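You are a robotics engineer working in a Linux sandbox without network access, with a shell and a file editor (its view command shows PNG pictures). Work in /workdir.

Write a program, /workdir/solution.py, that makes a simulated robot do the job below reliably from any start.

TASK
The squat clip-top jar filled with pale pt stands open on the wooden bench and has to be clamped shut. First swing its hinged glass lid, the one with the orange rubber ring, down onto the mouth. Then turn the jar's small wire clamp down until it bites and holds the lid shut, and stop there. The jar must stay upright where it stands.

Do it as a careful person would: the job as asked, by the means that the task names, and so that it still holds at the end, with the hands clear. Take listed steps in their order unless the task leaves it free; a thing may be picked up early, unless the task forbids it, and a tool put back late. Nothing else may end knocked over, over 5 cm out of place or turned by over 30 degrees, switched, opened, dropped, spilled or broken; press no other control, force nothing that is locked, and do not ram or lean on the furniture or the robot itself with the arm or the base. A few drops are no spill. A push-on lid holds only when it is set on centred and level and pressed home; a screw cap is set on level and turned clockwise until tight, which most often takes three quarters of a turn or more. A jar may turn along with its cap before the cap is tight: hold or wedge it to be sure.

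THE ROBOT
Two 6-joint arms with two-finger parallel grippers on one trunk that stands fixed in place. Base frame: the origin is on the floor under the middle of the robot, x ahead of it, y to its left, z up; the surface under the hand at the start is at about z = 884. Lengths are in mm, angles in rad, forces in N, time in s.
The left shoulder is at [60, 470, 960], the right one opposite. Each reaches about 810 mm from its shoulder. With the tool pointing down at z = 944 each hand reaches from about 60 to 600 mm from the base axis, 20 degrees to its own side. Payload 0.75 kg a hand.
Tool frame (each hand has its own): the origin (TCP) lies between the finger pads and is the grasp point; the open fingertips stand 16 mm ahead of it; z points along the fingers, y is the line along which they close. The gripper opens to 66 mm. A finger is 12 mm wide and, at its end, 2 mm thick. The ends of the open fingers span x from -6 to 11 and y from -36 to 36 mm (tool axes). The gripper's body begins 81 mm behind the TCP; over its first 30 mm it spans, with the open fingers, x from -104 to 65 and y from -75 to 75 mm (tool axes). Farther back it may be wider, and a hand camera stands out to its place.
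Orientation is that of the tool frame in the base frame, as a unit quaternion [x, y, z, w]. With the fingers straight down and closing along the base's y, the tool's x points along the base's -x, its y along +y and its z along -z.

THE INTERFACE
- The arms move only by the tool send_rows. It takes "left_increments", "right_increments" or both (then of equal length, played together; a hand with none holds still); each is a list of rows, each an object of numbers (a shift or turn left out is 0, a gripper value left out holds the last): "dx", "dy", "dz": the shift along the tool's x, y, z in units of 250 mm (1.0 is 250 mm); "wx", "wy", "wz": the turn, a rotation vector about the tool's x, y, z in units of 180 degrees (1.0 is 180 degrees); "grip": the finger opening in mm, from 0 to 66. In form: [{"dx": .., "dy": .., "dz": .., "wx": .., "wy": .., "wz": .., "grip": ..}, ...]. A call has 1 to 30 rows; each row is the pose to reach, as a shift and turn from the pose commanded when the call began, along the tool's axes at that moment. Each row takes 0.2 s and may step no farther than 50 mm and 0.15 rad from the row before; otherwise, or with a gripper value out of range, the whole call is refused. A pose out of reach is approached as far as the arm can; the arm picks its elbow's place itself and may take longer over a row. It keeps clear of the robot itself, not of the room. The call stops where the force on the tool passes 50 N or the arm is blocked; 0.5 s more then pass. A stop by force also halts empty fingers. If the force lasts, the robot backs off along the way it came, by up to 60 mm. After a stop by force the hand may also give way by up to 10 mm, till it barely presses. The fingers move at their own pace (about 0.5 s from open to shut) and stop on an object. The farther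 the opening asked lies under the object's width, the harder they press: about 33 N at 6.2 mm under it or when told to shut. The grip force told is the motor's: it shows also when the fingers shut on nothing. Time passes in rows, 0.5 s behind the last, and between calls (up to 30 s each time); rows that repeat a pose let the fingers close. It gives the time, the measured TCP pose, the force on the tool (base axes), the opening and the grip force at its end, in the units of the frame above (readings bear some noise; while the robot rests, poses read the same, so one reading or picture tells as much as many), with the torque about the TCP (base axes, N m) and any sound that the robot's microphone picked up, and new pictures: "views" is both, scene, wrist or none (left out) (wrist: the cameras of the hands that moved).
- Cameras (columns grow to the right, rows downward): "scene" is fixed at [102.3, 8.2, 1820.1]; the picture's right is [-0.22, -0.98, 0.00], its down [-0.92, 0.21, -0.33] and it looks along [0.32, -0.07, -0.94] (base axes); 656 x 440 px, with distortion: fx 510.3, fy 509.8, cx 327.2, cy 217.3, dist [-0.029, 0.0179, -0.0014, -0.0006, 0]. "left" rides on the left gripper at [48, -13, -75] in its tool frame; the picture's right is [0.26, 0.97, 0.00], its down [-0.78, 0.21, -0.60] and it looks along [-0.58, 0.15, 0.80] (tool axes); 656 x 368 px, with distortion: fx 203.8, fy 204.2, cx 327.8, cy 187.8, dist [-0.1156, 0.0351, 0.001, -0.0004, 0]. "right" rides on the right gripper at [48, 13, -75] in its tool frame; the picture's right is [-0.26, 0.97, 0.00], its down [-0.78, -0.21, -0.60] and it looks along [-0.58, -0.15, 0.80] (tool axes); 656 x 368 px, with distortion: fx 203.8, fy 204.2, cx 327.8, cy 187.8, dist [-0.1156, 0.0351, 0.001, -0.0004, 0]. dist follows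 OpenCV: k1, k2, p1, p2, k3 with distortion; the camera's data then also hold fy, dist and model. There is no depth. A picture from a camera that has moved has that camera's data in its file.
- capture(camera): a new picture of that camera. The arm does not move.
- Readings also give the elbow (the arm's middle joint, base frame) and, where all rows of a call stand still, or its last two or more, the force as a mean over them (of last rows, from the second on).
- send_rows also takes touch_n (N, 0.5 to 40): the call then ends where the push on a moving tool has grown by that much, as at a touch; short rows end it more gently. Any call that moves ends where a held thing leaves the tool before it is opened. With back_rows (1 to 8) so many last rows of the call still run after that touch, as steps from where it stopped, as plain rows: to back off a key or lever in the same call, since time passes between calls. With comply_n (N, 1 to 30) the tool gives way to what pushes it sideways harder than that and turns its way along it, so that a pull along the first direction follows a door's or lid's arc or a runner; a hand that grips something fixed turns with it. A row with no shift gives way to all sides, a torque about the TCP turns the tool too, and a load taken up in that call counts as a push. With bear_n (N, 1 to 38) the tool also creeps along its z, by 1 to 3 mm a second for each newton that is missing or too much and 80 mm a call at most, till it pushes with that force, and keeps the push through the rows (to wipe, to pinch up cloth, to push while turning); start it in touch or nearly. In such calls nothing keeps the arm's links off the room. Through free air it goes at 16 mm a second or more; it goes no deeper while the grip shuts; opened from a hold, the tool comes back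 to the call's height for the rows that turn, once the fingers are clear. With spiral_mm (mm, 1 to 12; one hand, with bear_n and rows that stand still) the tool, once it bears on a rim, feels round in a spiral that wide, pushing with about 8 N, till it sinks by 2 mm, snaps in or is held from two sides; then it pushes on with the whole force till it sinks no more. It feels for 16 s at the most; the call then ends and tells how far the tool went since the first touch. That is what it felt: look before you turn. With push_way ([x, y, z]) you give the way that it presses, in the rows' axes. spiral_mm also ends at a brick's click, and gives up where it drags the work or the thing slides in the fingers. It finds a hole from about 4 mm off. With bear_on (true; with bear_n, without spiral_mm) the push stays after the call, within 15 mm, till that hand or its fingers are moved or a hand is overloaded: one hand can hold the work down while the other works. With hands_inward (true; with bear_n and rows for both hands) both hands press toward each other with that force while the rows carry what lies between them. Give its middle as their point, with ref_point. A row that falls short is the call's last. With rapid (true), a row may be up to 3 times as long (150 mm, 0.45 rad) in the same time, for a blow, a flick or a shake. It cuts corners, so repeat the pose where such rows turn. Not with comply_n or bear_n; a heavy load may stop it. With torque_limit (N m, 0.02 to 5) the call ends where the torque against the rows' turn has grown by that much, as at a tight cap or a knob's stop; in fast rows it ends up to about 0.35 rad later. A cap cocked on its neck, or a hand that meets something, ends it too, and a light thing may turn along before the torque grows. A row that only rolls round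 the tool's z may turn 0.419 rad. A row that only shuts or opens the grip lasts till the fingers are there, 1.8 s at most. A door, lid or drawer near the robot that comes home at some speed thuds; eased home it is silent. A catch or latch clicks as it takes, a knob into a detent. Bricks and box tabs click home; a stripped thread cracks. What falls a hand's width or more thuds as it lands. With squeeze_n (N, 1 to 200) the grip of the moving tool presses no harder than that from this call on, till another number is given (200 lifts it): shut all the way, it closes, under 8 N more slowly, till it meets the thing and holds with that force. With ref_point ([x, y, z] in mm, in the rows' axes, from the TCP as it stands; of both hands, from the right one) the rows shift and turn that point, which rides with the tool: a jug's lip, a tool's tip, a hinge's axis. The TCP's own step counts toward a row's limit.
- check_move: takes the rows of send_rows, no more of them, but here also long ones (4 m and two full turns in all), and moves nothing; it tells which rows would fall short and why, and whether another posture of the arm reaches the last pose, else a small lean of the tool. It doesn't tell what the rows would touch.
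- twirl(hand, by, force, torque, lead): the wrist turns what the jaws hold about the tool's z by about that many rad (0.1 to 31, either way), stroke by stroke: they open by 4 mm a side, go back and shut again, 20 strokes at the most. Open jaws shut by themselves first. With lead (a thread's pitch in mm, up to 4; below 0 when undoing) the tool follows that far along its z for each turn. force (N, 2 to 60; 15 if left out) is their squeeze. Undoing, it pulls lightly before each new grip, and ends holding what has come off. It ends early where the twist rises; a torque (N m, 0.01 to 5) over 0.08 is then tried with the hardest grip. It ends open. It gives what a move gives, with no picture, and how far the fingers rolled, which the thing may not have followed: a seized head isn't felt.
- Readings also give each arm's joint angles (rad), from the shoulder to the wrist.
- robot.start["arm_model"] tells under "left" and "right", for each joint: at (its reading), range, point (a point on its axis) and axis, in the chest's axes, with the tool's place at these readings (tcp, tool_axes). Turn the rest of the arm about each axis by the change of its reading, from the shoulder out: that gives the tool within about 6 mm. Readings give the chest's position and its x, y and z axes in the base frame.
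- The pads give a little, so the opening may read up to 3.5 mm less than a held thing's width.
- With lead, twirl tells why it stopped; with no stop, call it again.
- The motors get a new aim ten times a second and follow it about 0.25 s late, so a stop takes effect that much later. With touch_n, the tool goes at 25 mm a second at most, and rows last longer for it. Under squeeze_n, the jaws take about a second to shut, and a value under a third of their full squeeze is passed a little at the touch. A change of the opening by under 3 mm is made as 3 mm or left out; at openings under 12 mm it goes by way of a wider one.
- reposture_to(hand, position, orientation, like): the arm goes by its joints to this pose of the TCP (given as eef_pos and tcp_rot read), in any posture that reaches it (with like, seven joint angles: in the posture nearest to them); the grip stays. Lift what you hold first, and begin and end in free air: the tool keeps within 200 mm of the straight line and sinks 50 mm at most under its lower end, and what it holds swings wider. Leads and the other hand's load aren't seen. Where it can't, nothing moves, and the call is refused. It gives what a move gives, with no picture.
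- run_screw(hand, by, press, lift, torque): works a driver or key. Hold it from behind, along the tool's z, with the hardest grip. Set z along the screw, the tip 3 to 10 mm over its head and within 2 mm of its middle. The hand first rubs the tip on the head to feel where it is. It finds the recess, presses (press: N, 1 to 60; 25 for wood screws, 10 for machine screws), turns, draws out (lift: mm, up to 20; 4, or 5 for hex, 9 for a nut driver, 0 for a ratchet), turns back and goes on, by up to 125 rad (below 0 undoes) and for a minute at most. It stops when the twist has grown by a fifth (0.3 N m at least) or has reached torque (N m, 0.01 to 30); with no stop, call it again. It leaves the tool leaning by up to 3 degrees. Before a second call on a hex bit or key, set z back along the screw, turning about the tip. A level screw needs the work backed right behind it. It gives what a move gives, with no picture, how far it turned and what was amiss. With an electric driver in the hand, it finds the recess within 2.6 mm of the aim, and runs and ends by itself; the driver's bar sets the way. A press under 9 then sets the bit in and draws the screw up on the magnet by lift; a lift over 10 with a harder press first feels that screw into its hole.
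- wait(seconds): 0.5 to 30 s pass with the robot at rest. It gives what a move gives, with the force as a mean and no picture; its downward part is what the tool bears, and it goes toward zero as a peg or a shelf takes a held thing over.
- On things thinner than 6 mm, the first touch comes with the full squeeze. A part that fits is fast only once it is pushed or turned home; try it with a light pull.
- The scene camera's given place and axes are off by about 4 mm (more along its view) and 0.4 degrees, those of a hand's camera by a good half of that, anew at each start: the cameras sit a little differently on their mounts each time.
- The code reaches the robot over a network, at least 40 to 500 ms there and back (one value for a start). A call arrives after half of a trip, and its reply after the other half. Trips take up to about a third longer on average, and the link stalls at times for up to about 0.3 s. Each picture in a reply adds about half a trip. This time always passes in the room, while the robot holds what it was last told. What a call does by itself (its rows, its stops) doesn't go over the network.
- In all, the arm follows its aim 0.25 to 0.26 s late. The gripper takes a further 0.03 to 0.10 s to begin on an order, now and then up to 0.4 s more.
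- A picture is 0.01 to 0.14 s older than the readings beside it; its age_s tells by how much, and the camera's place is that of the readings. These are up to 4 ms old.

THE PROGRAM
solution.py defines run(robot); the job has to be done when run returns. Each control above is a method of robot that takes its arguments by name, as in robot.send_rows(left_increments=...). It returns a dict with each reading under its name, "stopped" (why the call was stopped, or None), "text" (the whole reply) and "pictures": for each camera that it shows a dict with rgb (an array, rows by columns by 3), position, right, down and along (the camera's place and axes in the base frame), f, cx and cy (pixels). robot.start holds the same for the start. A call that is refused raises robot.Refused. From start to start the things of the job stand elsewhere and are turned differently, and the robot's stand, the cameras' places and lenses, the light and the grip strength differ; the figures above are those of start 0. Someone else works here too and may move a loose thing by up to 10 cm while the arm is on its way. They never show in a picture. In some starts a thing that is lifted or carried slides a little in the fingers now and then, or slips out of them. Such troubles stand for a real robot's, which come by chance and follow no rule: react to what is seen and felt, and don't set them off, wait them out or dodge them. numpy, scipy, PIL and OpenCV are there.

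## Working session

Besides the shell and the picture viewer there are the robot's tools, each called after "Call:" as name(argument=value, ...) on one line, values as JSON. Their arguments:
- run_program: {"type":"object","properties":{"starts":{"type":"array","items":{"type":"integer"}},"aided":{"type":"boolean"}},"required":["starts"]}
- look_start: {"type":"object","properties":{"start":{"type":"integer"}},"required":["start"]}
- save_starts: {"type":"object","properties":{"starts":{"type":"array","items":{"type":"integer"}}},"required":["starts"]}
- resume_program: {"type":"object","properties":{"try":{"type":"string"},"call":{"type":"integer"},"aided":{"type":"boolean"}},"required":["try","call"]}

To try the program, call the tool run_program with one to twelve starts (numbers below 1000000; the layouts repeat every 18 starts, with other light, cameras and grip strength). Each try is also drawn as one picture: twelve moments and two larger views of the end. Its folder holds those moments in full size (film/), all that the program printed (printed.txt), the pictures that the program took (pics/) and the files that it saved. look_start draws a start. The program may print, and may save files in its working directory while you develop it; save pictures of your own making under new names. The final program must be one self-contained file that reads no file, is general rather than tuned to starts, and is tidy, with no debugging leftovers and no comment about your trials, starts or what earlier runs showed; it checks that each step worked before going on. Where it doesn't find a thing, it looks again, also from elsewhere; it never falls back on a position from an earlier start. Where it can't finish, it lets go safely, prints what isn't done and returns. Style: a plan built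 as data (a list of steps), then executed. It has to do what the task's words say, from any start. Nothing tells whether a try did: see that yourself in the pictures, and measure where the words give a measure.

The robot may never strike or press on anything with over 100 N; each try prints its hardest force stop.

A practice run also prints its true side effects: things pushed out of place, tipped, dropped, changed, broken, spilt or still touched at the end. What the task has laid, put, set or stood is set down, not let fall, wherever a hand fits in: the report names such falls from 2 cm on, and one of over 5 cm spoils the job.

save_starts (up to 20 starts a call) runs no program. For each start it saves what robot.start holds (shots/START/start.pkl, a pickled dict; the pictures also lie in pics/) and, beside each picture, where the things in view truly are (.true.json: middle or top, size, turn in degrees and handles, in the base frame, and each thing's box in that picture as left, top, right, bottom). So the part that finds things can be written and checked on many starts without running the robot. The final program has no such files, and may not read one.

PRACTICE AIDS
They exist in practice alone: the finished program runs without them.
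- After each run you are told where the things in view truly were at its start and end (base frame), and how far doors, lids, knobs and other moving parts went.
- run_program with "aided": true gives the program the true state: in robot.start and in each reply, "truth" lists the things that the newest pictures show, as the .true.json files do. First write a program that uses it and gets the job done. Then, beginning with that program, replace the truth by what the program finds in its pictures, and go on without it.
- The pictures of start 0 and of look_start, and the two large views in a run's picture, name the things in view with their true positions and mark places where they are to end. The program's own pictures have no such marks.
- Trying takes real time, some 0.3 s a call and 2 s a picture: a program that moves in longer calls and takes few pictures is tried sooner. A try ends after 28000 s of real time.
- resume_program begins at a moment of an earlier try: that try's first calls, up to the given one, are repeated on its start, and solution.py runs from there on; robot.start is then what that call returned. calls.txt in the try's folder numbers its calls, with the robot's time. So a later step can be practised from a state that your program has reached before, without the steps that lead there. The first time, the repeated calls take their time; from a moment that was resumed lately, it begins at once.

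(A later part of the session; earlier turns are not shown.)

Call:
run_program(starts=[36,37,38,39,40,41,42,43,44,45,46,47], aided=true)

```text
start 36: the program ran to its end; ended at 124 s after 65 calls; force stops 0; side effects: none; picture: runs/030_start36/film.png
truly, at the start (base frame, mm): clip jar lid middle [465.0, -146.0, 1008.0], turned to 125.0 degrees (shut 0.0, open 125.0); clip jar clamp middle [375.0, -22.0, 953.0], turned to 80.0 degrees (shut 0.0, open 80.0); tomato middle [357.0, -619.0, 912.0], turned 117.0 degrees; tomato middle [322.0, -511.0, 912.0], turned -174.0 degrees; juice bottle middle [555.0, 531.0, 996.0], turned -162.0 degrees; tomato middle [384.0, -555.0, 912.0], turned 117.0 degrees; wiping cloth middle [399.0, -755.0, 886.0], its own corners [[481.0, -652.0, 884.0], [303.0, -658.0, 884.0], [305.0, -857.0, 884.0], [503.0, -848.0, 884.0]], 97% lying open; tomato middle [465.0, -618.0, 912.0], turned 163.0 degrees; tomato middle [386.0, -486.0, 913.0], turned -56.0 degrees; tomato middle [453.0, -550.0, 913.0], turned -171.0 degrees; tomato middle [333.0, -442.0, 911.0], turned 5.0 degrees; tomato tray middle [390.0, -485.0, 909.0], turned -88.0 degrees; tomato middle [460.0, -477.0, 912.0], turned 54.0 degrees; crown capper ram middle [690.0, 386.0, 1213.0], slid to -0.0 (shut 0.0, open 42.0); tomato middle [401.0, -419.0, 911.0], turned 172.0 degrees; tomato middle [326.0, -367.0, 911.0], turned -126.0 degrees
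truly, at the end (base frame, mm): clip jar lid middle [418.0, -77.0, 977.0], turned to -0.0 degrees (shut 0.0, open 125.0); clip jar clamp middle [388.0, -35.0, 935.0], turned to -0.0 degrees (shut 0.0, open 80.0); tomato middle [326.0, -367.0, 911.0], turned -126.0 degrees; tomato middle [333.0, -442.0, 911.0], turned 5.0 degrees; tomato middle [393.0, -350.0, 912.0], turned -96.0 degrees; tomato middle [401.0, -419.0, 911.0], turned 172.0 degrees; tomato middle [322.0, -511.0, 912.0], turned -174.0 degrees; tomato middle [386.0, -486.0, 913.0], turned -56.0 degrees; tomato middle [456.0, -378.0, 912.0], turned 12.0 degrees; tomato tray middle [390.0, -485.0, 909.0], turned -88.0 degrees; tomato middle [460.0, -477.0, 912.0], turned 54.0 degrees; tomato middle [384.0, -555.0, 912.0], turned 117.0 degrees; tomato middle [453.0, -550.0, 913.0], turned -171.0 degrees; tomato middle [357.0, -619.0, 912.0], turned 117.0 degrees; crown cap middle [530.0, 279.0, 891.0], turned -178.0 degrees; juice bottle middle [555.0, 531.0, 996.0], turned -162.0 degrees
truly, parts that move: clip jar lid turns from 0 (shut) to 125 (open) degrees: 125 at the start, -0 to 125 on the way, -0 at the end; clip jar clamp turns from 0 (shut) to 80 (open) degrees: 80 at the start, -0 to 80 on the way, -0 at the end; crown capper ram slides from 0 (shut) to 42 (open) mm: -0 at the start, -0 to -0 on the way, -0 at the end; cherry stoner plunger slides from 0 (shut) to 58 (open) mm: -0 at the start, -0 to -0 on the way, -0 at the end; walnut cracker lever turns from 0 (shut) to 77 (open) degrees: -0 at the start, -0 to -0 on the way, -0 at the end; tomato mill crank turns from 0 (shut) to 360 (open) degrees: -0 at the start, -0 to -0 on the way, -0 at the end
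Done: the lid is shut and the clamp has clicked home.

start 37: the program ran to its end; ended at 665 s after 273 calls; force stops 0; side effects: none; picture: runs/030_start37/film.png
truly, at the start (base frame, mm): clip jar lid middle [429.0, -6.0, 995.0], turned to 125.0 degrees (shut 0.0, open 125.0); clip jar clamp middle [569.0, -69.0, 940.0], turned to 80.0 degrees (shut 0.0, open 80.0); tomato middle [415.0, -315.0, 898.0], turned -121.0 degrees; pork pate clip jar middle [506.0, -40.0, 913.0], turned 66.0 degrees; juice bottle middle [568.0, 600.0, 983.0], turned -157.0 degrees; tomato middle [480.0, -292.0, 899.0], turned -91.0 degrees; tomato middle [428.0, -388.0, 898.0], turned 10.0 degrees; crown cap middle [565.0, 346.0, 878.0], turned -173.0 degrees; tomato middle [493.0, -360.0, 899.0], turned 176.0 degrees; crown capper ram middle [715.0, 466.0, 1200.0], slid to -0.0 (shut 0.0, open 42.0); crown cap middle [569.0, 309.0, 878.0], turned -173.0 degrees; tomato middle [545.0, -314.0, 900.0], turned 17.0 degrees; crown cap dish middle [585.0, 330.0, 880.0], turned -173.0 degrees; crown cap middle [601.0, 350.0, 878.0], turned -173.0 degrees; crown cap middle [606.0, 313.0, 878.0], turned -173.0 degrees; tomato middle [422.0, -458.0, 900.0], turned -169.0 degrees
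truly, at the end (base frame, mm): clip jar lid middle [499.0, -34.0, 964.0], turned to -0.0 degrees (shut 0.0, open 125.0); clip jar clamp middle [507.0, -87.0, 923.0], turned to 6.9 degrees (shut 0.0, open 80.0); tomato middle [415.0, -315.0, 898.0], turned -121.0 degrees; tomato middle [428.0, -388.0, 898.0], turned 10.0 degrees; tomato middle [422.0, -458.0, 900.0], turned -169.0 degrees; tomato middle [480.0, -292.0, 899.0], turned -91.0 degrees; tomato middle [493.0, -360.0, 899.0], turned 176.0 degrees; tomato middle [484.0, -428.0, 900.0], turned -51.0 degrees; tomato tray middle [488.0, -427.0, 896.0], turned -83.0 degrees; tomato middle [488.0, -497.0, 899.0], turned 122.0 degrees; tomato middle [545.0, -314.0, 900.0], turned 17.0 degrees; tomato middle [467.0, -563.0, 899.0], turned 122.0 degrees; tomato middle [557.0, -413.0, 900.0], turned 58.0 degrees; tomato middle [556.0, -486.0, 901.0], turned -167.0 degrees; crown cap middle [565.0, 346.0, 878.0], turned -173.0 degrees; crown cap middle [569.0, 309.0, 878.0], turned -173.0 degrees
truly, parts that move: clip jar lid turns from 0 (shut) to 125 (open) degrees: 125 at the start, -0 to 125 on the way, -0 at the end; clip jar clamp turns from 0 (shut) to 80 (open) degrees: 80 at the start, 5.2 to 80 on the way, 6.9 at the end; crown capper ram slides from 0 (shut) to 42 (open) mm: -0 at the start, -0 to -0 on the way, -0 at the end; walnut cracker lever turns from 0 (shut) to 77 (open) degrees: -0 at the start, -0 to -0 on the way, -0 at the end; cherry stoner plunger slides from 0 (shut) to 58 (open) mm: -0 at the start, -0 to -0 on the way, -0 at the end; tomato mill crank turns from 0 (shut) to 360 (open) degrees: -0 at the start, -0 to -0 on the way, -0 at the end
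Letting go, could not press the clamp until it bites: its check failed.
Letting go, could not press the clamp until it bites: its check failed.
Letting go, could not press the clamp until it bites: its check failed.
Letting go, could not press the clamp until it bites: its check failed.
Letting go, could not press the clamp until it bites: its check failed.
Not done: could not press the clamp until it bites: its check failed.

start 38: the program ran to its end; ended at 126 s after 65 calls; force stops 0; side effects: none; picture: runs/030_start38/film.png
truly, at the start (base frame, mm): clip jar lid middle [352.0, -64.0, 1010.0], turned to 125.0 degrees (shut 0.0, open 125.0); clip jar clamp middle [501.0, -27.0, 955.0], turned to 80.0 degrees (shut 0.0, open 80.0); pork pate clip jar middle [434.0, -44.0, 929.0], turned 104.0 degrees; walnut middle [559.0, 670.0, 907.0], turned 166.0 degrees; walnut middle [598.0, 663.0, 907.0], turned 138.0 degrees; walnut middle [509.0, 767.0, 907.0], turned -125.0 degrees
truly, at the end (base frame, mm): clip jar lid middle [435.0, -42.0, 980.0], turned to -0.0 degrees (shut 0.0, open 125.0); clip jar clamp middle [485.0, -31.0, 938.0], turned to -0.0 degrees (shut 0.0, open 80.0); tomato middle [363.0, -642.0, 913.0], turned -134.0 degrees; tomato middle [431.0, -634.0, 915.0], turned -104.0 degrees; pork pate clip jar middle [435.0, -42.0, 929.0], turned 103.0 degrees
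truly, parts that move: clip jar lid turns from 0 (shut) to 125 (open) degrees: 125 at the start, -0 to 125 on the way, -0 at the end; clip jar clamp turns from 0 (shut) to 80 (open) degrees: 80 at the start, 0 to 80 on the way, -0 at the end; crown capper ram slides from 0 (shut) to 42 (open) mm: -0 at the start, -0 to -0 on the way, -0 at the end; cherry stoner plunger slides from 0 (shut) to 58 (open) mm: -0 at the start, -0 to -0 on the way, -0 at the end
Done: the lid is shut and the clamp has clicked home.

start 39: the program ran to its end; ended at 113 s after 62 calls; force stops 0; side effects: none; picture: runs/030_start39/film.png
truly, at the start (base frame, mm): clip jar lid middle [461.0, -94.0, 1012.0], turned to 125.0 degrees (shut 0.0, open 125.0); clip jar clamp middle [441.0, 59.0, 957.0], turned to 80.0 degrees (shut 0.0, open 80.0); wiping cloth middle [392.0, -594.0, 891.0], its own corners [[483.0, -499.0, 888.0], [305.0, -488.0, 888.0], [288.0, -686.0, 889.0], [486.0, -697.0, 889.0]], 97% lying open; tomato middle [363.0, -454.0, 916.0], turned 111.0 degrees; pork pate clip jar middle [450.0, -10.0, 930.0], turned -172.0 degrees; tomato middle [396.0, -393.0, 916.0], turned 111.0 degrees; tomato middle [338.0, -343.0, 916.0], turned -180.0 degrees; tomato middle [356.0, -201.0, 915.0], turned -131.0 degrees; tomato middle [425.0, -190.0, 916.0], turned -102.0 degrees; tomato middle [405.0, -325.0, 917.0], turned -61.0 degrees; tomato tray middle [409.0, -324.0, 913.0], turned -94.0 degrees
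truly, at the end (base frame, mm): clip jar lid middle [452.0, -8.0, 981.0], turned to -0.0 degrees (shut 0.0, open 125.0); clip jar clamp middle [445.0, 43.0, 939.0], turned to -0.0 degrees (shut 0.0, open 80.0); tomato middle [338.0, -343.0, 916.0], turned -180.0 degrees; tomato middle [356.0, -275.0, 915.0], turned 0.0 degrees; tomato middle [396.0, -393.0, 916.0], turned 111.0 degrees; tomato middle [405.0, -325.0, 917.0], turned -61.0 degrees; tomato middle [363.0, -454.0, 916.0], turned 111.0 degrees; tomato tray middle [409.0, -324.0, 913.0], turned -94.0 degrees; tomato middle [356.0, -201.0, 915.0], turned -131.0 degrees; tomato middle [426.0, -259.0, 915.0], turned 166.0 degrees; tomato middle [465.0, -394.0, 918.0], turned -177.0 degrees; tomato middle [479.0, -322.0, 916.0], turned 48.0 degrees; tomato middle [425.0, -190.0, 916.0], turned -102.0 degrees; tomato middle [470.0, -463.0, 916.0], turned 157.0 degrees; tomato middle [485.0, -224.0, 916.0], turned 7.0 degrees; wiping cloth middle [392.0, -594.0, 891.0], its own corners [[483.0, -499.0, 888.0], [305.0, -488.0, 888.0], [288.0, -686.0, 889.0], [486.0, -697.0, 889.0]], 97% lying open
truly, parts that move: clip jar lid turns from 0 (shut) to 125 (open) degrees: 125 at the start, -0 to 125 on the way, -0 at the end; clip jar clamp turns from 0 (shut) to 80 (open) degrees: 80 at the start, 0 to 80 on the way, -0 at the end; tomato mill crank turns from 0 (shut) to 360 (open) degrees: -0 at the start, -0 to -0 on the way, -0 at the end
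Done: the lid is shut and the clamp has clicked home.

start 40: the program ran to its end; ended at 126 s after 64 calls; force stops 0; side effects: none; picture: runs/030_start40/film.png
truly, at the start (base frame, mm): clip jar lid middle [379.0, -62.0, 1011.0], turned to 125.0 degrees (shut 0.0, open 125.0); clip jar clamp middle [491.0, 43.0, 956.0], turned to 80.0 degrees (shut 0.0, open 80.0); pork pate clip jar middle [440.0, -5.0, 930.0], turned 133.0 degrees; tomato middle [410.0, -344.0, 914.0], turned -123.0 degrees; tomato middle [476.0, -323.0, 916.0], turned -93.0 degrees; tomato middle [421.0, -418.0, 915.0], turned 8.0 degrees; tomato middle [487.0, -391.0, 915.0], turned 175.0 degrees; tomato middle [540.0, -347.0, 916.0], turned 16.0 degrees; crown cap middle [581.0, 275.0, 894.0], turned -175.0 degrees
truly, at the end (base frame, mm): clip jar lid middle [441.0, -3.0, 981.0], turned to -0.0 degrees (shut 0.0, open 125.0); clip jar clamp middle [479.0, 32.0, 939.0], turned to -0.0 degrees (shut 0.0, open 80.0); tomato middle [410.0, -344.0, 914.0], turned -123.0 degrees; tomato middle [421.0, -418.0, 915.0], turned 8.0 degrees; tomato middle [413.0, -488.0, 916.0], turned -171.0 degrees; tomato middle [476.0, -323.0, 916.0], turned -93.0 degrees; tomato middle [487.0, -391.0, 915.0], turned 175.0 degrees; tomato middle [476.0, -459.0, 916.0], turned -53.0 degrees; tomato tray middle [480.0, -458.0, 913.0], turned -85.0 degrees; tomato middle [540.0, -347.0, 916.0], turned 16.0 degrees; tomato middle [478.0, -528.0, 916.0], turned 120.0 degrees; tomato middle [549.0, -446.0, 916.0], turned 57.0 degrees; tomato middle [455.0, -593.0, 915.0], turned 120.0 degrees; tomato middle [547.0, -519.0, 917.0], turned -168.0 degrees; crown cap middle [578.0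, 312.0, 894.0], turned -175.0 degrees; juice bottle middle [589.0, 566.0, 1000.0], turned -159.0 degrees
truly, parts that move: clip jar lid turns from 0 (shut) to 125 (open) degrees: 125 at the start, -0 to 125 on the way, -0 at the end; clip jar clamp turns from 0 (shut) to 80 (open) degrees: 80 at the start, -0 to 80 on the way, -0 at the end; cherry stoner plunger slides from 0 (shut) to 58 (open) mm: -0 at the start, -0 to -0 on the way, -0 at the end; walnut cracker lever turns from 0 (shut) to 77 (open) degrees: -0 at the start, -0 to -0 on the way, -0 at the end
Done: the lid is shut and the clamp has clicked home.

start 41: the program ran to its end; ended at 120 s after 64 calls; force stops 0; side effects: none; picture: runs/030_start41/film.png
truly, at the start (base frame, mm): clip jar lid middle [481.0, -251.0, 998.0], turned to 125.0 degrees (shut 0.0, open 125.0); clip jar clamp middle [347.0, -175.0, 943.0], turned to 80.0 degrees (shut 0.0, open 80.0); tomato middle [338.0, -393.0, 901.0], turned -131.0 degrees; tomato middle [406.0, -382.0, 903.0], turned -101.0 degrees; tomato middle [339.0, -468.0, 902.0], turned 0.0 degrees; pork pate clip jar middle [408.0, -210.0, 916.0], turned -120.0 degrees; tomato middle [408.0, -451.0, 902.0], turned 167.0 degrees; tomato middle [467.0, -415.0, 903.0], turned 8.0 degrees; tomato middle [322.0, -536.0, 903.0], turned -179.0 degrees; tomato middle [388.0, -517.0, 903.0], turned -61.0 degrees; tomato tray middle [392.0, -516.0, 899.0], turned -93.0 degrees; tomato middle [462.0, -514.0, 903.0], turned 49.0 degrees; tomato middle [380.0, -585.0, 902.0], turned 112.0 degrees; tomato middle [449.0, -586.0, 904.0], turned -176.0 degrees; juice bottle middle [643.0, 482.0, 986.0], turned -167.0 degrees; kernel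 bowl middle [588.0, -296.0, 897.0], turned 177.0 degrees
truly, at the end (base frame, mm): clip jar lid middle [406.0, -205.0, 967.0], turned to -0.0 degrees (shut 0.0, open 125.0); clip jar clamp middle [362.0, -179.0, 925.0], turned to -0.0 degrees (shut 0.0, open 80.0); tomato middle [338.0, -393.0, 901.0], turned -131.0 degrees; tomato middle [406.0, -382.0, 903.0], turned -101.0 degrees; tomato middle [339.0, -468.0, 902.0], turned 0.0 degrees; tomato middle [408.0, -451.0, 902.0], turned 167.0 degrees; pork pate clip jar middle [406.0, -205.0, 916.0], turned -120.0 degrees; tomato middle [322.0, -536.0, 903.0], turned -179.0 degrees; tomato middle [467.0, -415.0, 903.0], turned 8.0 degrees; tomato middle [388.0, -517.0, 903.0], turned -61.0 degrees; tomato tray middle [392.0, -516.0, 899.0], turned -93.0 degrees; tomato middle [462.0, -514.0, 903.0], turned 49.0 degrees; tomato middle [380.0, -585.0, 902.0], turned 112.0 degrees; tomato middle [449.0, -586.0, 904.0], turned -176.0 degrees; tomato middle [348.0, -647.0, 902.0], turned 112.0 degrees; kernel bowl middle [588.0, -296.0, 897.0], turned 177.0 degrees
truly, parts that move: clip jar lid turns from 0 (shut) to 125 (open) degrees: 125 at the start, -0 to 125 on the way, -0 at the end; clip jar clamp turns from 0 (shut) to 80 (open) degrees: 80 at the start, -0 to 80 on the way, -0 at the end; cherry stoner plunger slides from 0 (shut) to 58 (open) mm: -0 at the start, -0 to -0 on the way, -0 at the end; tomato mill crank turns from 0 (shut) to 360 (open) degrees: -0 at the start, -0 to -0 on the way, -0 at the end
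Done: the lid is shut and the clamp has clicked home.

start 42: the program ran to its end; ended at 126 s after 62 calls; force stops 0; side effects: none; picture: runs/030_start42/film.png
truly, at the start (base frame, mm): clip jar lid middle [560.0, -91.0, 1007.0], turned to 125.0 degrees (shut 0.0, open 125.0); clip jar clamp middle [445.0, 10.0, 952.0], turned to 80.0 degrees (shut 0.0, open 80.0); tomato middle [320.0, -648.0, 912.0], turned -180.0 degrees; tomato middle [338.0, -580.0, 911.0], turned 0.0 degrees; tomato middle [378.0, -698.0, 912.0], turned 111.0 degrees; tomato middle [387.0, -629.0, 912.0], turned -61.0 degrees; tomato middle [345.0, -758.0, 911.0], turned 111.0 degrees; tomato tray middle [390.0, -629.0, 909.0], turned -94.0 degrees; tomato middle [338.0, -505.0, 910.0], turned -131.0 degrees; tomato middle [408.0, -563.0, 911.0], turned 166.0 degrees; tomato middle [447.0, -699.0, 913.0], turned -177.0 degrees; tomato middle [461.0, -627.0, 912.0], turned 48.0 degrees; tomato middle [407.0, -494.0, 912.0], turned -102.0 degrees; tomato middle [452.0, -768.0, 911.0], turned 157.0 degrees; tomato middle [467.0, -528.0, 912.0], turned 7.0 degrees; pork pate clip jar middle [497.0, -35.0, 926.0], turned -131.0 degrees
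truly, at the end (base frame, mm): clip jar lid middle [498.0, -34.0, 977.0], turned to -0.0 degrees (shut 0.0, open 125.0); clip jar clamp middle [460.0, 0.0, 935.0], turned to -0.0 degrees (shut 0.0, open 80.0); tomato middle [338.0, -505.0, 910.0], turned -131.0 degrees; tomato middle [407.0, -494.0, 912.0], turned -102.0 degrees; tomato middle [338.0, -580.0, 911.0], turned 0.0 degrees; tomato middle [408.0, -563.0, 911.0], turned 166.0 degrees; tomato middle [467.0, -528.0, 912.0], turned 7.0 degrees; tomato middle [320.0, -648.0, 912.0], turned -180.0 degrees; tomato middle [387.0, -629.0, 912.0], turned -61.0 degrees; tomato tray middle [390.0, -629.0, 909.0], turned -94.0 degrees; kernel bowl middle [590.0, -411.0, 906.0], turned 176.0 degrees; tomato middle [461.0, -627.0, 912.0], turned 48.0 degrees; juice bottle middle [655.0, 366.0, 996.0], turned -168.0 degrees; tomato middle [378.0, -698.0, 912.0], turned 111.0 degrees
truly, parts that move: clip jar lid turns from 0 (shut) to 125 (open) degrees: 125 at the start, -0 to 125 on the way, -0 at the end; clip jar clamp turns from 0 (shut) to 80 (open) degrees: 80 at the start, -0 to 80 on the way, -0 at the end; cherry stoner plunger slides from 0 (shut) to 58 (open) mm: -0 at the start, -0 to -0 on the way, -0 at the end; crown capper ram slides from 0 (shut) to 42 (open) mm: -0 at the start, -0 to -0 on the way, -0 at the end; walnut cracker lever turns from 0 (shut) to 77 (open) degrees: -0 at the start, -0 to -0 on the way, -0 at the end
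Done: the lid is shut and the clamp has clicked home.

start 43: the program ran to its end; ended at 139 s after 68 calls; force stops 0; side effects: none; picture: runs/030_start43/film.png
truly, at the start (base frame, mm): clip jar lid middle [383.0, 66.0, 1009.0], turned to 125.0 degrees (shut 0.0, open 125.0); clip jar clamp middle [508.0, -23.0, 954.0], turned to 80.0 degrees (shut 0.0, open 80.0); pork pate clip jar middle [451.0, 17.0, 927.0], turned 54.0 degrees; crown cap middle [611.0, 115.0, 892.0], turned -178.0 degrees; crown cap middle [610.0, 152.0, 892.0], turned -178.0 degrees; crown cap dish middle [629.0, 134.0, 894.0], turned -178.0 degrees
truly, at the end (base frame, mm): clip jar lid middle [451.0, 15.0, 978.0], turned to -0.0 degrees (shut 0.0, open 125.0); clip jar clamp middle [493.0, -15.0, 936.0], turned to -0.0 degrees (shut 0.0, open 80.0); tomato middle [409.0, -495.0, 912.0], turned -125.0 degrees; tomato middle [476.0, -477.0, 913.0], turned -96.0 degrees; tomato middle [416.0, -569.0, 912.0], turned 5.0 degrees; tomato middle [483.0, -546.0, 912.0], turned 172.0 degrees; tomato middle [539.0, -505.0, 913.0], turned 13.0 degrees; tomato middle [405.0, -638.0, 913.0], turned -174.0 degrees; juice bottle middle [633.0, 405.0, 997.0], turned -162.0 degrees; tomato middle [469.0, -613.0, 914.0], turned -55.0 degrees; tomato tray middle [473.0, -612.0, 910.0], turned -88.0 degrees; tomato middle [543.0, -603.0, 913.0], turned 54.0 degrees
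truly, parts that move: clip jar lid turns from 0 (shut) to 125 (open) degrees: 125 at the start, -0 to 125 on the way, -0 at the end; clip jar clamp turns from 0 (shut) to 80 (open) degrees: 80 at the start, -0 to 80 on the way, -0 at the end; crown capper ram slides from 0 (shut) to 42 (open) mm: -0 at the start, -0 to -0 on the way, -0 at the end; cherry stoner plunger slides from 0 (shut) to 58 (open) mm: -0 at the start, -0 to -0 on the way, -0 at the end; crown capper lever turns from 0 (shut) to 85 (open) degrees: -0 at the start, -0 to -0 on the way, -0 at the end; walnut cracker lever turns from 0 (shut) to 77 (open) degrees: -0 at the start, -0 to -0 on the way, -0 at the end
Done: the lid is shut and the clamp has clicked home.

start 44: the program ran to its end; ended at 145 s after 66 calls; force stops 0; side effects: none; picture: runs/030_start44/film.png
truly, at the start (base frame, mm): clip jar lid middle [491.0, 46.0, 998.0], turned to 125.0 degrees (shut 0.0, open 125.0); clip jar clamp middle [625.0, 119.0, 943.0], turned to 80.0 degrees (shut 0.0, open 80.0); tomato middle [355.0, -217.0, 901.0], turned -133.0 degrees; tomato middle [424.0, -208.0, 902.0], turned -103.0 degrees; tomato middle [353.0, -292.0, 901.0], turned -2.0 degrees; tomato middle [423.0, -277.0, 901.0], turned 165.0 degrees; tomato middle [483.0, -243.0, 902.0], turned 6.0 degrees; tomato middle [334.0, -360.0, 902.0], turned 179.0 degrees; pork pate clip jar middle [564.0, 86.0, 916.0], turned 119.0 degrees; tomato middle [401.0, -342.0, 902.0], turned -63.0 degrees; tomato tray middle [405.0, -342.0, 899.0], turned -95.0 degrees; tomato middle [475.0, -342.0, 902.0], turned 47.0 degrees; kernel bowl middle [608.0, -128.0, 896.0], turned 175.0 degrees; tomato middle [390.0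, -411.0, 902.0], turned 110.0 degrees
truly, at the end (base frame, mm): clip jar lid middle [563.0, 85.0, 967.0], turned to -0.0 degrees (shut 0.0, open 125.0); clip jar clamp middle [610.0, 106.0, 925.0], turned to -0.0 degrees (shut 0.0, open 80.0); tomato middle [334.0, -360.0, 902.0], turned 179.0 degrees; tomato middle [353.0, -292.0, 901.0], turned -2.0 degrees; tomato middle [401.0, -342.0, 902.0], turned -63.0 degrees; tomato middle [390.0, -411.0, 902.0], turned 110.0 degrees; tomato middle [355.0, -217.0, 901.0], turned -133.0 degrees; tomato middle [356.0, -471.0, 902.0], turned 110.0 degrees; tomato tray middle [405.0, -342.0, 899.0], turned -95.0 degrees; tomato middle [423.0, -277.0, 901.0], turned 165.0 degrees; tomato middle [459.0, -413.0, 903.0], turned -178.0 degrees; tomato middle [424.0, -208.0, 902.0], turned -103.0 degrees; tomato middle [475.0, -342.0, 902.0], turned 47.0 degrees; tomato middle [483.0, -243.0, 902.0], turned 6.0 degrees; tomato middle [463.0, -482.0, 902.0], turned 156.0 degrees; wiping cloth middle [382.0, -611.0, 876.0], its own corners [[475.0, -519.0, 874.0], [298.0, -504.0, 874.0], [276.0, -701.0, 874.0], [474.0, -716.0, 874.0]], 97% lying open
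truly, parts that move: clip jar lid turns from 0 (shut) to 125 (open) degrees: 125 at the start, -0 to 125 on the way, -0 at the end; clip jar clamp turns from 0 (shut) to 80 (open) degrees: 80 at the start, -0 to 80 on the way, -0 at the end; cherry stoner plunger slides from 0 (shut) to 58 (open) mm: -0 at the start, -0 to -0 on the way, -0 at the end; walnut cracker lever turns from 0 (shut) to 77 (open) degrees: -0 at the start, -0 to -0 on the way, -0 at the end; tomato mill crank turns from 0 (shut) to 360 (open) degrees: -0 at the start, -0 to -0 on the way, -0 at the end
Done: the lid is shut and the clamp has clicked home.

start 45: the program ran to its end; ended at 149 s after 68 calls; force stops 0; side effects: none; picture: runs/030_start45/film.png
truly, at the start (base frame, mm): clip jar lid middle [300.0, 65.0, 1005.0], turned to 125.0 degrees (shut 0.0, open 125.0); clip jar clamp middle [443.0, 121.0, 950.0], turned to 80.0 degrees (shut 0.0, open 80.0); tomato middle [409.0, -486.0, 908.0], turned 9.0 degrees; tomato middle [396.0, -413.0, 908.0], turned -121.0 degrees; pork pate clip jar middle [378.0, 96.0, 923.0], turned 111.0 degrees; tomato middle [403.0, -557.0, 910.0], turned -170.0 degrees; tomato middle [465.0, -527.0, 910.0], turned -51.0 degrees; tomato middle [475.0, -459.0, 909.0], turned 176.0 degrees; tomato middle [462.0, -391.0, 909.0], turned -92.0 degrees; tomato tray middle [469.0, -526.0, 906.0], turned -84.0 degrees; tomato middle [468.0, -596.0, 909.0], turned 121.0 degrees; tomato middle [527.0, -414.0, 910.0], turned 17.0 degrees; tomato middle [538.0, -512.0, 910.0], turned 58.0 degrees; tomato middle [447.0, -661.0, 909.0], turned 121.0 degrees; tomato middle [537.0, -585.0, 911.0], turned -167.0 degrees; crown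 cap middle [556.0, 210.0, 888.0], turned -174.0 degrees
truly, at the end (base frame, mm): clip jar lid middle [377.0, 96.0, 974.0], turned to -0.0 degrees (shut 0.0, open 125.0); clip jar clamp middle [425.0, 115.0, 932.0], turned to -0.0 degrees (shut 0.0, open 80.0); tomato middle [396.0, -413.0, 908.0], turned -121.0 degrees; tomato middle [462.0, -391.0, 909.0], turned -92.0 degrees; tomato middle [409.0, -486.0, 908.0], turned 9.0 degrees; tomato middle [475.0, -459.0, 909.0], turned 176.0 degrees; tomato middle [403.0, -557.0, 910.0], turned -170.0 degrees; tomato middle [527.0, -414.0, 910.0], turned 17.0 degrees; tomato middle [465.0, -527.0, 910.0], turned -51.0 degrees; pork pate clip jar middle [377.0, 96.0, 923.0], turned 111.0 degrees; juice bottle middle [557.0, 500.0, 993.0], turned -158.0 degrees; tomato tray middle [469.0, -526.0, 906.0], turned -84.0 degrees; tomato middle [538.0, -512.0, 910.0], turned 58.0 degrees; crown cap middle [552.0, 246.0, 888.0], turned -174.0 degrees; tomato middle [468.0, -596.0, 909.0], turned 121.0 degrees; crown cap middle [556.0, 210.0, 888.0], turned -174.0 degrees
truly, parts that move: clip jar lid turns from 0 (shut) to 125 (open) degrees: 125 at the start, -0 to 125 on the way, -0 at the end; clip jar clamp turns from 0 (shut) to 80 (open) degrees: 80 at the start, 0 to 80 on the way, -0 at the end; crown capper ram slides from 0 (shut) to 42 (open) mm: -0 at the start, -0 to -0 on the way, -0 at the end; cherry stoner plunger slides from 0 (shut) to 58 (open) mm: -0 at the start, -0 to -0 on the way, -0 at the end
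Done: the lid is shut and the clamp has clicked home.

start 46: the program ran to its end; ended at 142 s after 64 calls; force stops 0; side effects: none; picture: runs/030_start46/film.png
truly, at the start (base frame, mm): clip jar lid middle [339.0, 66.0, 1011.0], turned to 125.0 degrees (shut 0.0, open 125.0); clip jar clamp middle [461.0, -27.0, 956.0], turned to 80.0 degrees (shut 0.0, open 80.0); pork pate clip jar middle [406.0, 15.0, 930.0], turned 52.0 degrees; tomato middle [350.0, -292.0, 914.0], turned -125.0 degrees; tomato middle [416.0, -274.0, 916.0], turned -95.0 degrees; tomato middle [358.0, -366.0, 915.0], turned 6.0 degrees; tomato middle [425.0, -342.0, 915.0], turned 173.0 degrees; tomato middle [480.0, -300.0, 916.0], turned 13.0 degrees; tomato middle [412.0, -410.0, 916.0], turned -55.0 degrees; kernel bowl middle [588.0, -170.0, 910.0], turned -177.0 degrees; tomato middle [348.0, -436.0, 916.0], turned -173.0 degrees; tomato tray middle [415.0, -409.0, 913.0], turned -87.0 degrees; crown cap middle [545.0, 320.0, 894.0], turned -177.0 degrees
truly, at the end (base frame, mm): clip jar lid middle [406.0, 15.0, 981.0], turned to -0.0 degrees (shut 0.0, open 125.0); clip jar clamp middle [447.0, -17.0, 939.0], turned to -0.0 degrees (shut 0.0, open 80.0); tomato middle [358.0, -366.0, 915.0], turned 6.0 degrees; tomato middle [350.0, -292.0, 914.0], turned -125.0 degrees; tomato middle [348.0, -436.0, 916.0], turned -173.0 degrees; tomato middle [412.0, -410.0, 916.0], turned -55.0 degrees; tomato middle [425.0, -342.0, 915.0], turned 173.0 degrees; tomato middle [416.0, -274.0, 916.0], turned -95.0 degrees; tomato tray middle [415.0, -409.0, 913.0], turned -87.0 degrees; tomato middle [411.0, -479.0, 916.0], turned 118.0 degrees; tomato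 middle [480.0, -300.0, 916.0], turned 13.0 degrees; tomato middle [485.0, -399.0, 916.0], turned 55.0 degrees; tomato middle [385.0, -543.0, 915.0], turned 118.0 degrees; tomato middle [480.0, -472.0, 917.0], turned -170.0 degrees; tomato middle [492.0, -540.0, 915.0], turned 164.0 degrees; crown cap middle [543.0, 357.0, 894.0], turned -177.0 degrees
truly, parts that move: clip jar lid turns from 0 (shut) to 125 (open) degrees: 125 at the start, -0 to 125 on the way, -0 at the end; clip jar clamp turns from 0 (shut) to 80 (open) degrees: 80 at the start, -0 to 80 on the way, -0 at the end; cherry stoner plunger slides from 0 (shut) to 58 (open) mm: -0 at the start, -0 to -0 on the way, -0 at the end; tomato mill crank turns from 0 (shut) to 360 (open) degrees: -0 at the start, -0 to -0 on the way, -0 at the end
Done: the lid is shut and the clamp has clicked home.

start 47: the program ran to its end; ended at 163 s after 69 calls; force stops 1, the hardest at 50 N; side effects: none; picture: runs/030_start47/film.png
truly, at the start (base frame, mm): clip jar lid middle [497.0, -52.0, 1012.0], turned to 125.0 degrees (shut 0.0, open 125.0); clip jar clamp middle [370.0, 35.0, 957.0], turned to 80.0 degrees (shut 0.0, open 80.0); pork pate clip jar middle [427.0, -4.0, 931.0], turned -124.0 degrees; tomato middle [475.0, -514.0, 916.0], turned 116.0 degrees; wiping cloth middle [514.0, -651.0, 891.0], its own corners [[598.0, -550.0, 889.0], [419.0, -553.0, 889.0], [418.0, -751.0, 889.0], [616.0, -746.0, 889.0]], 97% lying open; tomato middle [441.0, -406.0, 917.0], turned -175.0 degrees; tomato middle [582.0, -515.0, 916.0], turned 162.0 degrees; tomato middle [506.0, -382.0, 917.0], turned -57.0 degrees; tomato middle [571.0, -447.0, 918.0], turned -172.0 degrees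; tomato middle [454.0, -336.0, 916.0], turned 4.0 degrees; tomato tray middle [510.0, -381.0, 914.0], turned -89.0 degrees
truly, at the end (base frame, mm): clip jar lid middle [430.0, -4.0, 982.0], turned to -0.0 degrees (shut 0.0, open 125.0); clip jar clamp middle [387.0, 24.0, 940.0], turned to -0.0 degrees (shut 0.0, open 80.0); tomato middle [441.0, -406.0, 917.0], turned -175.0 degrees; tomato middle [454.0, -336.0, 916.0], turned 4.0 degrees; tomato middle [448.0, -262.0, 915.0], turned -127.0 degrees; tomato middle [506.0, -382.0, 917.0], turned -57.0 degrees; tomato middle [521.0, -315.0, 916.0], turned 171.0 degrees; tomato middle [502.0, -451.0, 917.0], turned 116.0 degrees; tomato tray middle [510.0, -381.0, 914.0], turned -89.0 degrees; tomato middle [515.0, -246.0, 917.0], turned -97.0 degrees; tomato middle [475.0, -514.0, 916.0], turned 116.0 degrees; tomato middle [579.0, -374.0, 917.0], turned 53.0 degrees; tomato middle [578.0, -275.0, 917.0], turned 11.0 degrees; tomato middle [571.0, -447.0, 918.0], turned -172.0 degrees; tomato middle [582.0, -515.0, 916.0], turned 162.0 degrees; pork pate clip jar middle [430.0, -4.0, 931.0], turned -123.0 degrees
truly, parts that move: clip jar lid turns from 0 (shut) to 125 (open) degrees: 125 at the start, -0 to 125 on the way, -0 at the end; clip jar clamp turns from 0 (shut) to 80 (open) degrees: 80 at the start, -0 to 80 on the way, -0 at the end; tomato mill crank turns from 0 (shut) to 360 (open) degrees: -0 at the start, -0 to -0 on the way, -0 at the end
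Letting go, could not press the clamp until it bites: an arm was held up (stopped in row 5 (right hand): the force on the tool passed its limit at 50 N (the readings are from after the stop); the commanded pose is now the measured one).
Done: the lid is shut and the clamp has clicked home.
```

```bash
cd /workdir && python3 sm.py 030 | cut -c1-330; sed -n '/^hold_lid/,/^withdraw\|^find_jar/p' runs/030_start37/log.txt | grep -v 'route\|see scene' | cut -c1-230 | head -75
```

```text
36 swi d0/0° low d2/0° c6.8 click@pre ['-19'] end d2/0° off 18 14 lack 2 | s min 49 l:68,81,81,67,67,67,64 r:72,75,66
37 swi d0/0° low d1/0° c17.8 |RETRY| low d3/1° c6.9 |RETRY| low d1/1° c6.8 |RETRY| low d1/-18° c6.7 |RETRY| low d1/-55° c6.9 end d9/-57° off 38 12 lack 2 | s min 44 l:78,79,68,54,59,50,52,47,57,50,55,49,59 r:76,76,76,60,54,54,49,59,59,61,55,57,67,60,61,57,57,59,54,51,58,59,54
38 swi d0/0° low d3/0° c6.9 click@pre ['-31'] end d2/-1° off 10 6 lack 0 | s min 47 l:81,86,70,71,68 r:78,80,80,62,60
39 swi d0/0° low d1/0° c6.4 click@pre ['-8'] end d3/0° off 8 10 lack 2 | s min 07 l:80,82,82,69,70,71,67 r:85,77,66
40 swi d0/0° low d2/0° c21.4 click@pre ['-25'] end d2/0° off 8 9 lack 0 | s min 42 l:75,87,65,66,64 r:76,80,79,56,66
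41 swi d4/0° low d5/0° c4.9 click@pre ['-13'] end d5/0° off 18 17 lack 0 | s min 53 l:75,76,76,62,72,72,69 r:80,77,72
42 swi d0/0° low d1/0° c4.4 click@pre ['-8'] end d1/-1° off 13 13 lack 0 | s min 48 l:75,75,75,56,75,74,71 r:86,78,68
43 swi d0/0° low d1/1° c6.8 click@pre ['-43'] end d2/0° off 9 10 lack 0 | s min 38 l:83,88,88,66,74 r:69,81,68,69,66
44 swi d0/0° low d1/0° c6.3 click@pre ['-31'] end d1/-5° off 25 20 lack 0 | s min 56 l:84,83,76,77,68 r:74,72,74,61,57
45 swi d0/0° low d1/0° c14.7 click@pre ['-25'] end d1/0° off 8 14 lack 0 | s min 42 l:74,76,76,63,69,70,64 r:69,72,65
46 swi d0/0° low d0/0° c6.7 click@pre ['-19'] end d0/0° off 10 6 lack 0 | s min 45 l:79,78,79,59,66 r:72,82,61,61,58
47 swi d0/0° low d0/0° c6.9 click@pre [] |RETRY| end d3/1° off 6 13 lack 0 | s min 47 l:73,73,73,55,71,72,65 r:79,73,66,41,41
hold_lid
   44  l10 tip[-2,-6,23] miss[1,0,3] f[4,0,6] | lid -0 clamp 79.9 jar [506, -40, 913] yaw 66 tilt 0 []
   45  l7 tip[-3,-6,15] miss[0,0,-4] f[-15,5,10] push[0,0,-12] | lid -0 clamp 79.9 jar [506, -40, 913] yaw 66 tilt 0 []
   46  l4 tip[-2,-6,16] miss[1,0,0] f[-1,1,22] push[0,0,-20] | lid -0 clamp 79.9 jar [506, -41, 913] yaw 66 tilt 0 []
lower_clamp
   see right 0.49 0.64 0.16 0.35 0.51 [513. -40. 967.] yaw 65 lid -1 clamp 86 size 0.998 [-0.  1.  0.] [-0.1  0.   0.5]
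   cal right [ 0.1  0.8 -2.  -0.5  1.   1.1] [-0.  3.  1.] total [3. 5. 4.]
   49  r4 tip[17,-65,78] miss[0,0,-1] f[-13,-17,-8] | lid -0 clamp 79.9 jar [506, -41, 913] yaw 66 tilt 0 []
   50  r7 tip[82,4,10] miss[-1,1,-3] f[-21,-27,-6] | lid -0 clamp 79.9 jar [506, -41, 913] yaw 66 tilt 0 []
   51  r12 tip[77,4,-22] miss[-2,1,-5] f[6,7,4] | lid -0 clamp 70.1 jar [506, -41, 913] yaw 66 tilt 0 []
   52  r7 tip[77,2,-40] miss[-1,0,-8] f[21,27,1] | lid -0 clamp 41.5 jar [506, -41, 913] yaw 66 tilt 0 []
   53  r7 tip[70,2,-45] miss[-1,0,-2] f[20,27,0] | lid -0 clamp 27.6 jar [506, -41, 913] yaw 66 tilt 0 []
   54  r4 tip[65,4,-48] miss[-1,1,0] f[19,26,0] | lid -0 clamp 17.8 jar [506, -41, 913] yaw 66 tilt 0 []
press_clamp
   55  l5 tip[-1,-5,16] miss[1,0,1] f[-3,2,24] push[2,0,-22] r5 tip[64,2,-48] miss[1,0,-1] f[19,21,-1] push[-5,0,0] | lid -0 clamp 15.5 jar [506, -41, 913] yaw 66 tilt 0 []
   56  l5 tip[-1,-5,16] miss[1,0,1] f[-15,4,22] push[3,0,-24] r5 tip[64,1,-47] miss[2,-1,-1] f[20,19,-3] push[-8,0,0] | lid -0 clamp 15.4 jar [506, -41, 913] yaw 65 tilt 0 []
   57  l5 tip[-2,-5,17] miss[0,0,1] f[-12,4,26] push[6,0,-26] r5 tip[63,1,-46] miss[1,-2,0] f[-9,-24,-3] push[-13,0,0] | lid -0 clamp 14.3 jar [506, -41, 913] yaw 65 tilt 0 []
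   58  l5 tip[-2,-5,16] miss[1,0,0] f[-3,1,30] push[9,0,-29] r5 tip[61,2,-47] miss[0,-2,0] f[-6,-25,-2] push[-19,0,0] | lid -0 clamp 12.7 jar [504, -40, 913] yaw 66 tilt 0 []
   59  l5 tip[-2,-6,16] miss[1,0,1] f[-27,7,28] push[12,0,-30] r5 tip[59,3,-47] miss[0,-1,0] f[8,-9,0] push[-25,0,0] | lid -0 clamp 12 jar [503, -39, 913] yaw 66 tilt 0 []
   60  l5 tip[0,-3,16] miss[3,2,1] f[-5,1,30] push[15,0,-30] r5 tip[45,7,-46] miss[-11,3,1] f[5,-11,0] push[-31,0,0] | lid -0 clamp 6.9 jar [493, -32, 913] yaw 67 tilt 0 []
   61  l7 tip[0,-3,16] miss[3,2,0] f[4,0,17] push[0,0,-15] r7 tip[55,4,-45] miss[-1,1,3] f[-1,-1,2] | lid -0 clamp 6.9 jar [493, -32, 913] yaw 67 tilt 0 []
   62  r7 tip[76,-6,-39] miss[-2,-1,-4] f[0,1,-8] | lid -0 clamp 6.9 jar [493, -32, 913] yaw 67 tilt 0 []
   63  l6 tip[-1,-5,16] miss[2,0,0] f[10,-2,6] | lid -0 clamp 6.9 jar [493, -32, 913] yaw 67 tilt 0 []
   64  l9 tip[-3,-5,46] miss[0,0,-4] f[0,2,-10] | lid -0 clamp 6.9 jar [493, -32, 913] yaw 67 tilt 0 []
   65  l26 tip[-372,243,190] miss[-5,-4,7] f[11,-3,10] | lid -0 clamp 6.9 jar [493, -32, 913] yaw 67 tilt 0 []
   66  r25 tip[-88,-377,189] miss[-2,-7,6] f[7,7,9] | lid -0 clamp 6.9 jar None yaw None tilt None []
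find_jar
hold_lid
   91  l10 tip[-4,-7,20] miss[-1,-2,0] f[4,-2,7] | lid -0 clamp 6.9 jar [493, -32, 913] yaw 67 tilt 0 []
   92  l7 tip[-3,-7,19] miss[-1,-1,-1] f[-3,1,14] push[0,0,-12] | lid -0 clamp 6.9 jar [493, -32, 913] yaw 67 tilt 0 []
   93  l4 tip[-3,-7,19] miss[0,0,0] f[11,-1,26] push[0,0,-20] | lid -0 clamp 6.9 jar [493, -32, 913] yaw 67 tilt 0 []
put_back
   94  l11 tip[15,-10,20] miss[0,-1,1] f[-23,6,17] push[7,-1,-20] | lid -0 clamp 6.9 jar [509, -41, 913] yaw 67 tilt 0 []
   95  l4 tip[-4,-7,21] miss[0,0,1] f[1,-1,22] push[0,0,-20] | lid -0 clamp 6.9 jar [509, -41, 913] yaw 67 tilt 0 []
   96  r3 tip[20,-65,75] miss[-1,0,0] f[15,19,5] | lid -0 clamp 6.9 jar [509, -41, 913] yaw 67 tilt 0 []
lower_clamp
   see right 0.55 0.61 0.18 0.43 0.78 [512. -41. 965.] yaw 69 lid -2 clamp 8 size 0.997 [0. 1. 1.] [-0.8  0.   0.1]
   cal right [ 0.   1.4 -3.2 -0.6  3.1 -0.3] [2. 3. 2.] total [2. 5. 5.]
   99  r4 tip[19,-65,73] miss[-1,0,-1] f[9,12,1] | lid -0 clamp 6.9 jar [509, -41, 913] yaw 67 tilt 0 []
   100  r7 tip[83,3,15] miss[0,0,-1] f[-24,-25,-8] | lid -0 clamp 6.9 jar [509, -41, 913] yaw 67 tilt 0 []
   101  r12 tip[78,3,-15] miss[-1,1,-2] f[4,5,6] | lid -0 clamp 6.9 jar [509, -41, 913] yaw 67 tilt 0 []
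   102  r7 tip[77,3,-36] miss[0,0,-7] f[23,26,2] | lid -0 clamp 6.9 jar [509, -41, 913] yaw 67 tilt 0 []
   103  r7 tip[71,3,-42] miss[0,0,-3] f[22,25,1] | lid -0 clamp 6.9 jar [509, -41, 913] yaw 67 tilt 0 []
   104  r3 tip[66,2,-44] miss[-1,-1,-1] f[21,24,0] | lid -0 clamp 6.9 jar [509, -41, 913] yaw 67 tilt 0 []
press_clamp
   105  l5 tip[-4,-6,21] miss[0,0,1] f[-10,2,24] push[3,0,-22] r5 tip[64,2,-44] miss[0,-1,-2] f[4,1,-8] push[-5,0,0] | lid -0 clamp 6.9 jar [508, -41, 913] yaw 67 tilt 0 []
   106  l5 tip[-4,-7,21] miss[-1,0,1] f[-10,1,25] push[4,0,-24] r5 tip[64,2,-43] miss[2,-1,-1] f[25,23,0] push[-8,0,0] | lid -0 clamp 6.9 jar [508, -41, 913] yaw 67 tilt 0 []
   107  l5 tip[-4,-6,20] miss[-1,0,0] f[9,-4,31] push[7,0,-26] r5 tip[63,1,-42] miss[1,-2,0] f[-12,-24,-4] push[-13,0,0] | lid -0 clamp 6.9 jar [508, -41, 913] yaw 67 tilt 0 []
   108  l5 tip[-4,-6,21] miss[-1,0,1] f[-12,2,30] push[10,0,-29] r5 tip[63,1,-42] miss[2,-3,0] f[4,-11,1] push[-19,0,0] | lid -0 clamp 6.9 jar [508, -41, 913] yaw 67 tilt 0 []
   109  l5 tip[-3,-5,20] miss[0,2,0] f[4,-3,33] push[13,0,-30] r5 tip[61,4,-42] miss[0,-1,1] f[-6,-25,-2] push[-25,0,0] | lid -0 clamp 6.9 jar [507, -39, 913] yaw 68 tilt 0 []
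   110  l5 tip[-3,-5,20] miss[0,2,1] f[-10,1,32] push[15,0,-30] r5 tip[54,5,-42] miss[-5,2,2] f[10,-6,5] push[-31,0,0] | lid -0 clamp 6.7 jar [502, -36, 913] yaw 69 tilt 0 []
   111  l5 tip[-1,-3,21] miss[2,4,1] f[1,-2,34] push[18,0,-30] r5 tip[35,9,-41] miss[-17,7,3] f[26,15,2] push[-37,0,0] | lid -0 clamp 6.9 jar [487, -26, 913] yaw 67 tilt 0 []
   112  l7 tip[-1,-3,19] miss[2,4,-1] f[6,-1,20] push[0,0,-15] r7 tip[48,3,-42] miss[-4,1,2] f[11,13,-2] | lid -0 clamp 6.9 jar [487, -26, 913] yaw 67 tilt 0 []
   113  r7 tip[72,-7,-33] miss[-1,0,0] f[-2,-2,-9] | lid -0 clamp 6.9 jar [487, -26, 913] yaw 67 tilt 0 []
   114  l6 tip[-1,-3,20] miss[2,4,0] f[-2,2,6] | lid -0 clamp 6.9 jar [487, -26, 913] yaw 67 tilt 0 []
   115  l9 tip[-3,-6,49] miss[0,1,-5] f[-1,1,-9] | lid -0 clamp 6.9 jar [487, -26, 913] yaw 67 tilt 0 []
   116  l25 tip[-362,270,193] miss[-7,0,6] f[10,-4,10] | lid -0 clamp 6.9 jar [487, -26, 913] yaw 67 tilt 0 []
   117  r25 tip[-113,-368,192] miss[-3,-6,7] f[7,7,8] | lid -0 clamp 6.9 jar None yaw None tilt None []
find_jar
hold_lid
   145  l10 tip[-3,-7,21] miss[0,0,2] f[5,-2,6] | lid -0 clamp 6.9 jar [487, -26, 913] yaw 67 tilt 0 []
   146  l7 tip[-4,-7,18] miss[0,-1,-1] f[-2,2,14] push[0,0,-12] | lid -0 clamp 6.9 jar [487, -26, 913] yaw 67 tilt 0 []
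   147  l4 tip[-4,-8,17] miss[0,-1,-1] f[0,3,23] push[0,0,-20] | lid -0 clamp 6.9 jar [487, -26, 913] yaw 67 tilt 0 []
put_back
   148  l15 tip[19,-18,19] miss[0,0,1] f[-19,12,17] push[6,-3,-20] | lid -0 clamp 6.9 jar [507, -39, 913] yaw 67 tilt 0 []
   149  l4 tip[-4,-8,19] miss[-1,0,-1] f[1,-2,22] push[0,0,-20] | lid -0 clamp 6.9 jar [507, -39, 913] yaw 67 tilt 0 []
   150  r3 tip[5,-71,68] miss[-1,-1,-1] f[-15,-8,-4] | lid -0 clamp 6.9 jar [507, -39, 913] yaw 67 tilt 0 []
lower_clamp
   see right 0.61 0.73 0.17 0.55 0.73 [512. -40. 965.] yaw 83 lid -0 clamp -8 size 0.996 [0. 1. 1.] [-0.1  0.8  0. ]
   cal right [ 0.2  0.7 -1.8 -0.7  1.2  1.7] [1. 4. 1.] total [2. 7. 4.]
   153  r4 tip[8,-70,67] miss[0,-1,-1] f[-13,-7,-3] | lid -0 clamp 6.9 jar [507, -39, 913] yaw 67 tilt 0 []
   154  r9 tip[84,4,8] miss[0,1,0] f[-25,-20,-4] | lid -0 clamp 6.9 jar [507, -39, 913] yaw 67 tilt 0 []
   155  r13 tip[77,3,-32] miss[-2,0,-10] f[-18,-13,-3] | lid -0 clamp 6.9 jar [507, -39, 913] yaw 67 tilt 0 []
   156  r7 tip[77,3,-49] miss[0,0,-12] f[28,20,0] | lid -0 clamp 6.9 jar [507, -39, 913] yaw 67 tilt 0 []
   157  r5 tip[74,2,-50] miss[0,-1,-5] f[28,19,-1] | lid -0 clamp 6.8 jar [507, -39, 913] yaw 67 tilt 0 []
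```

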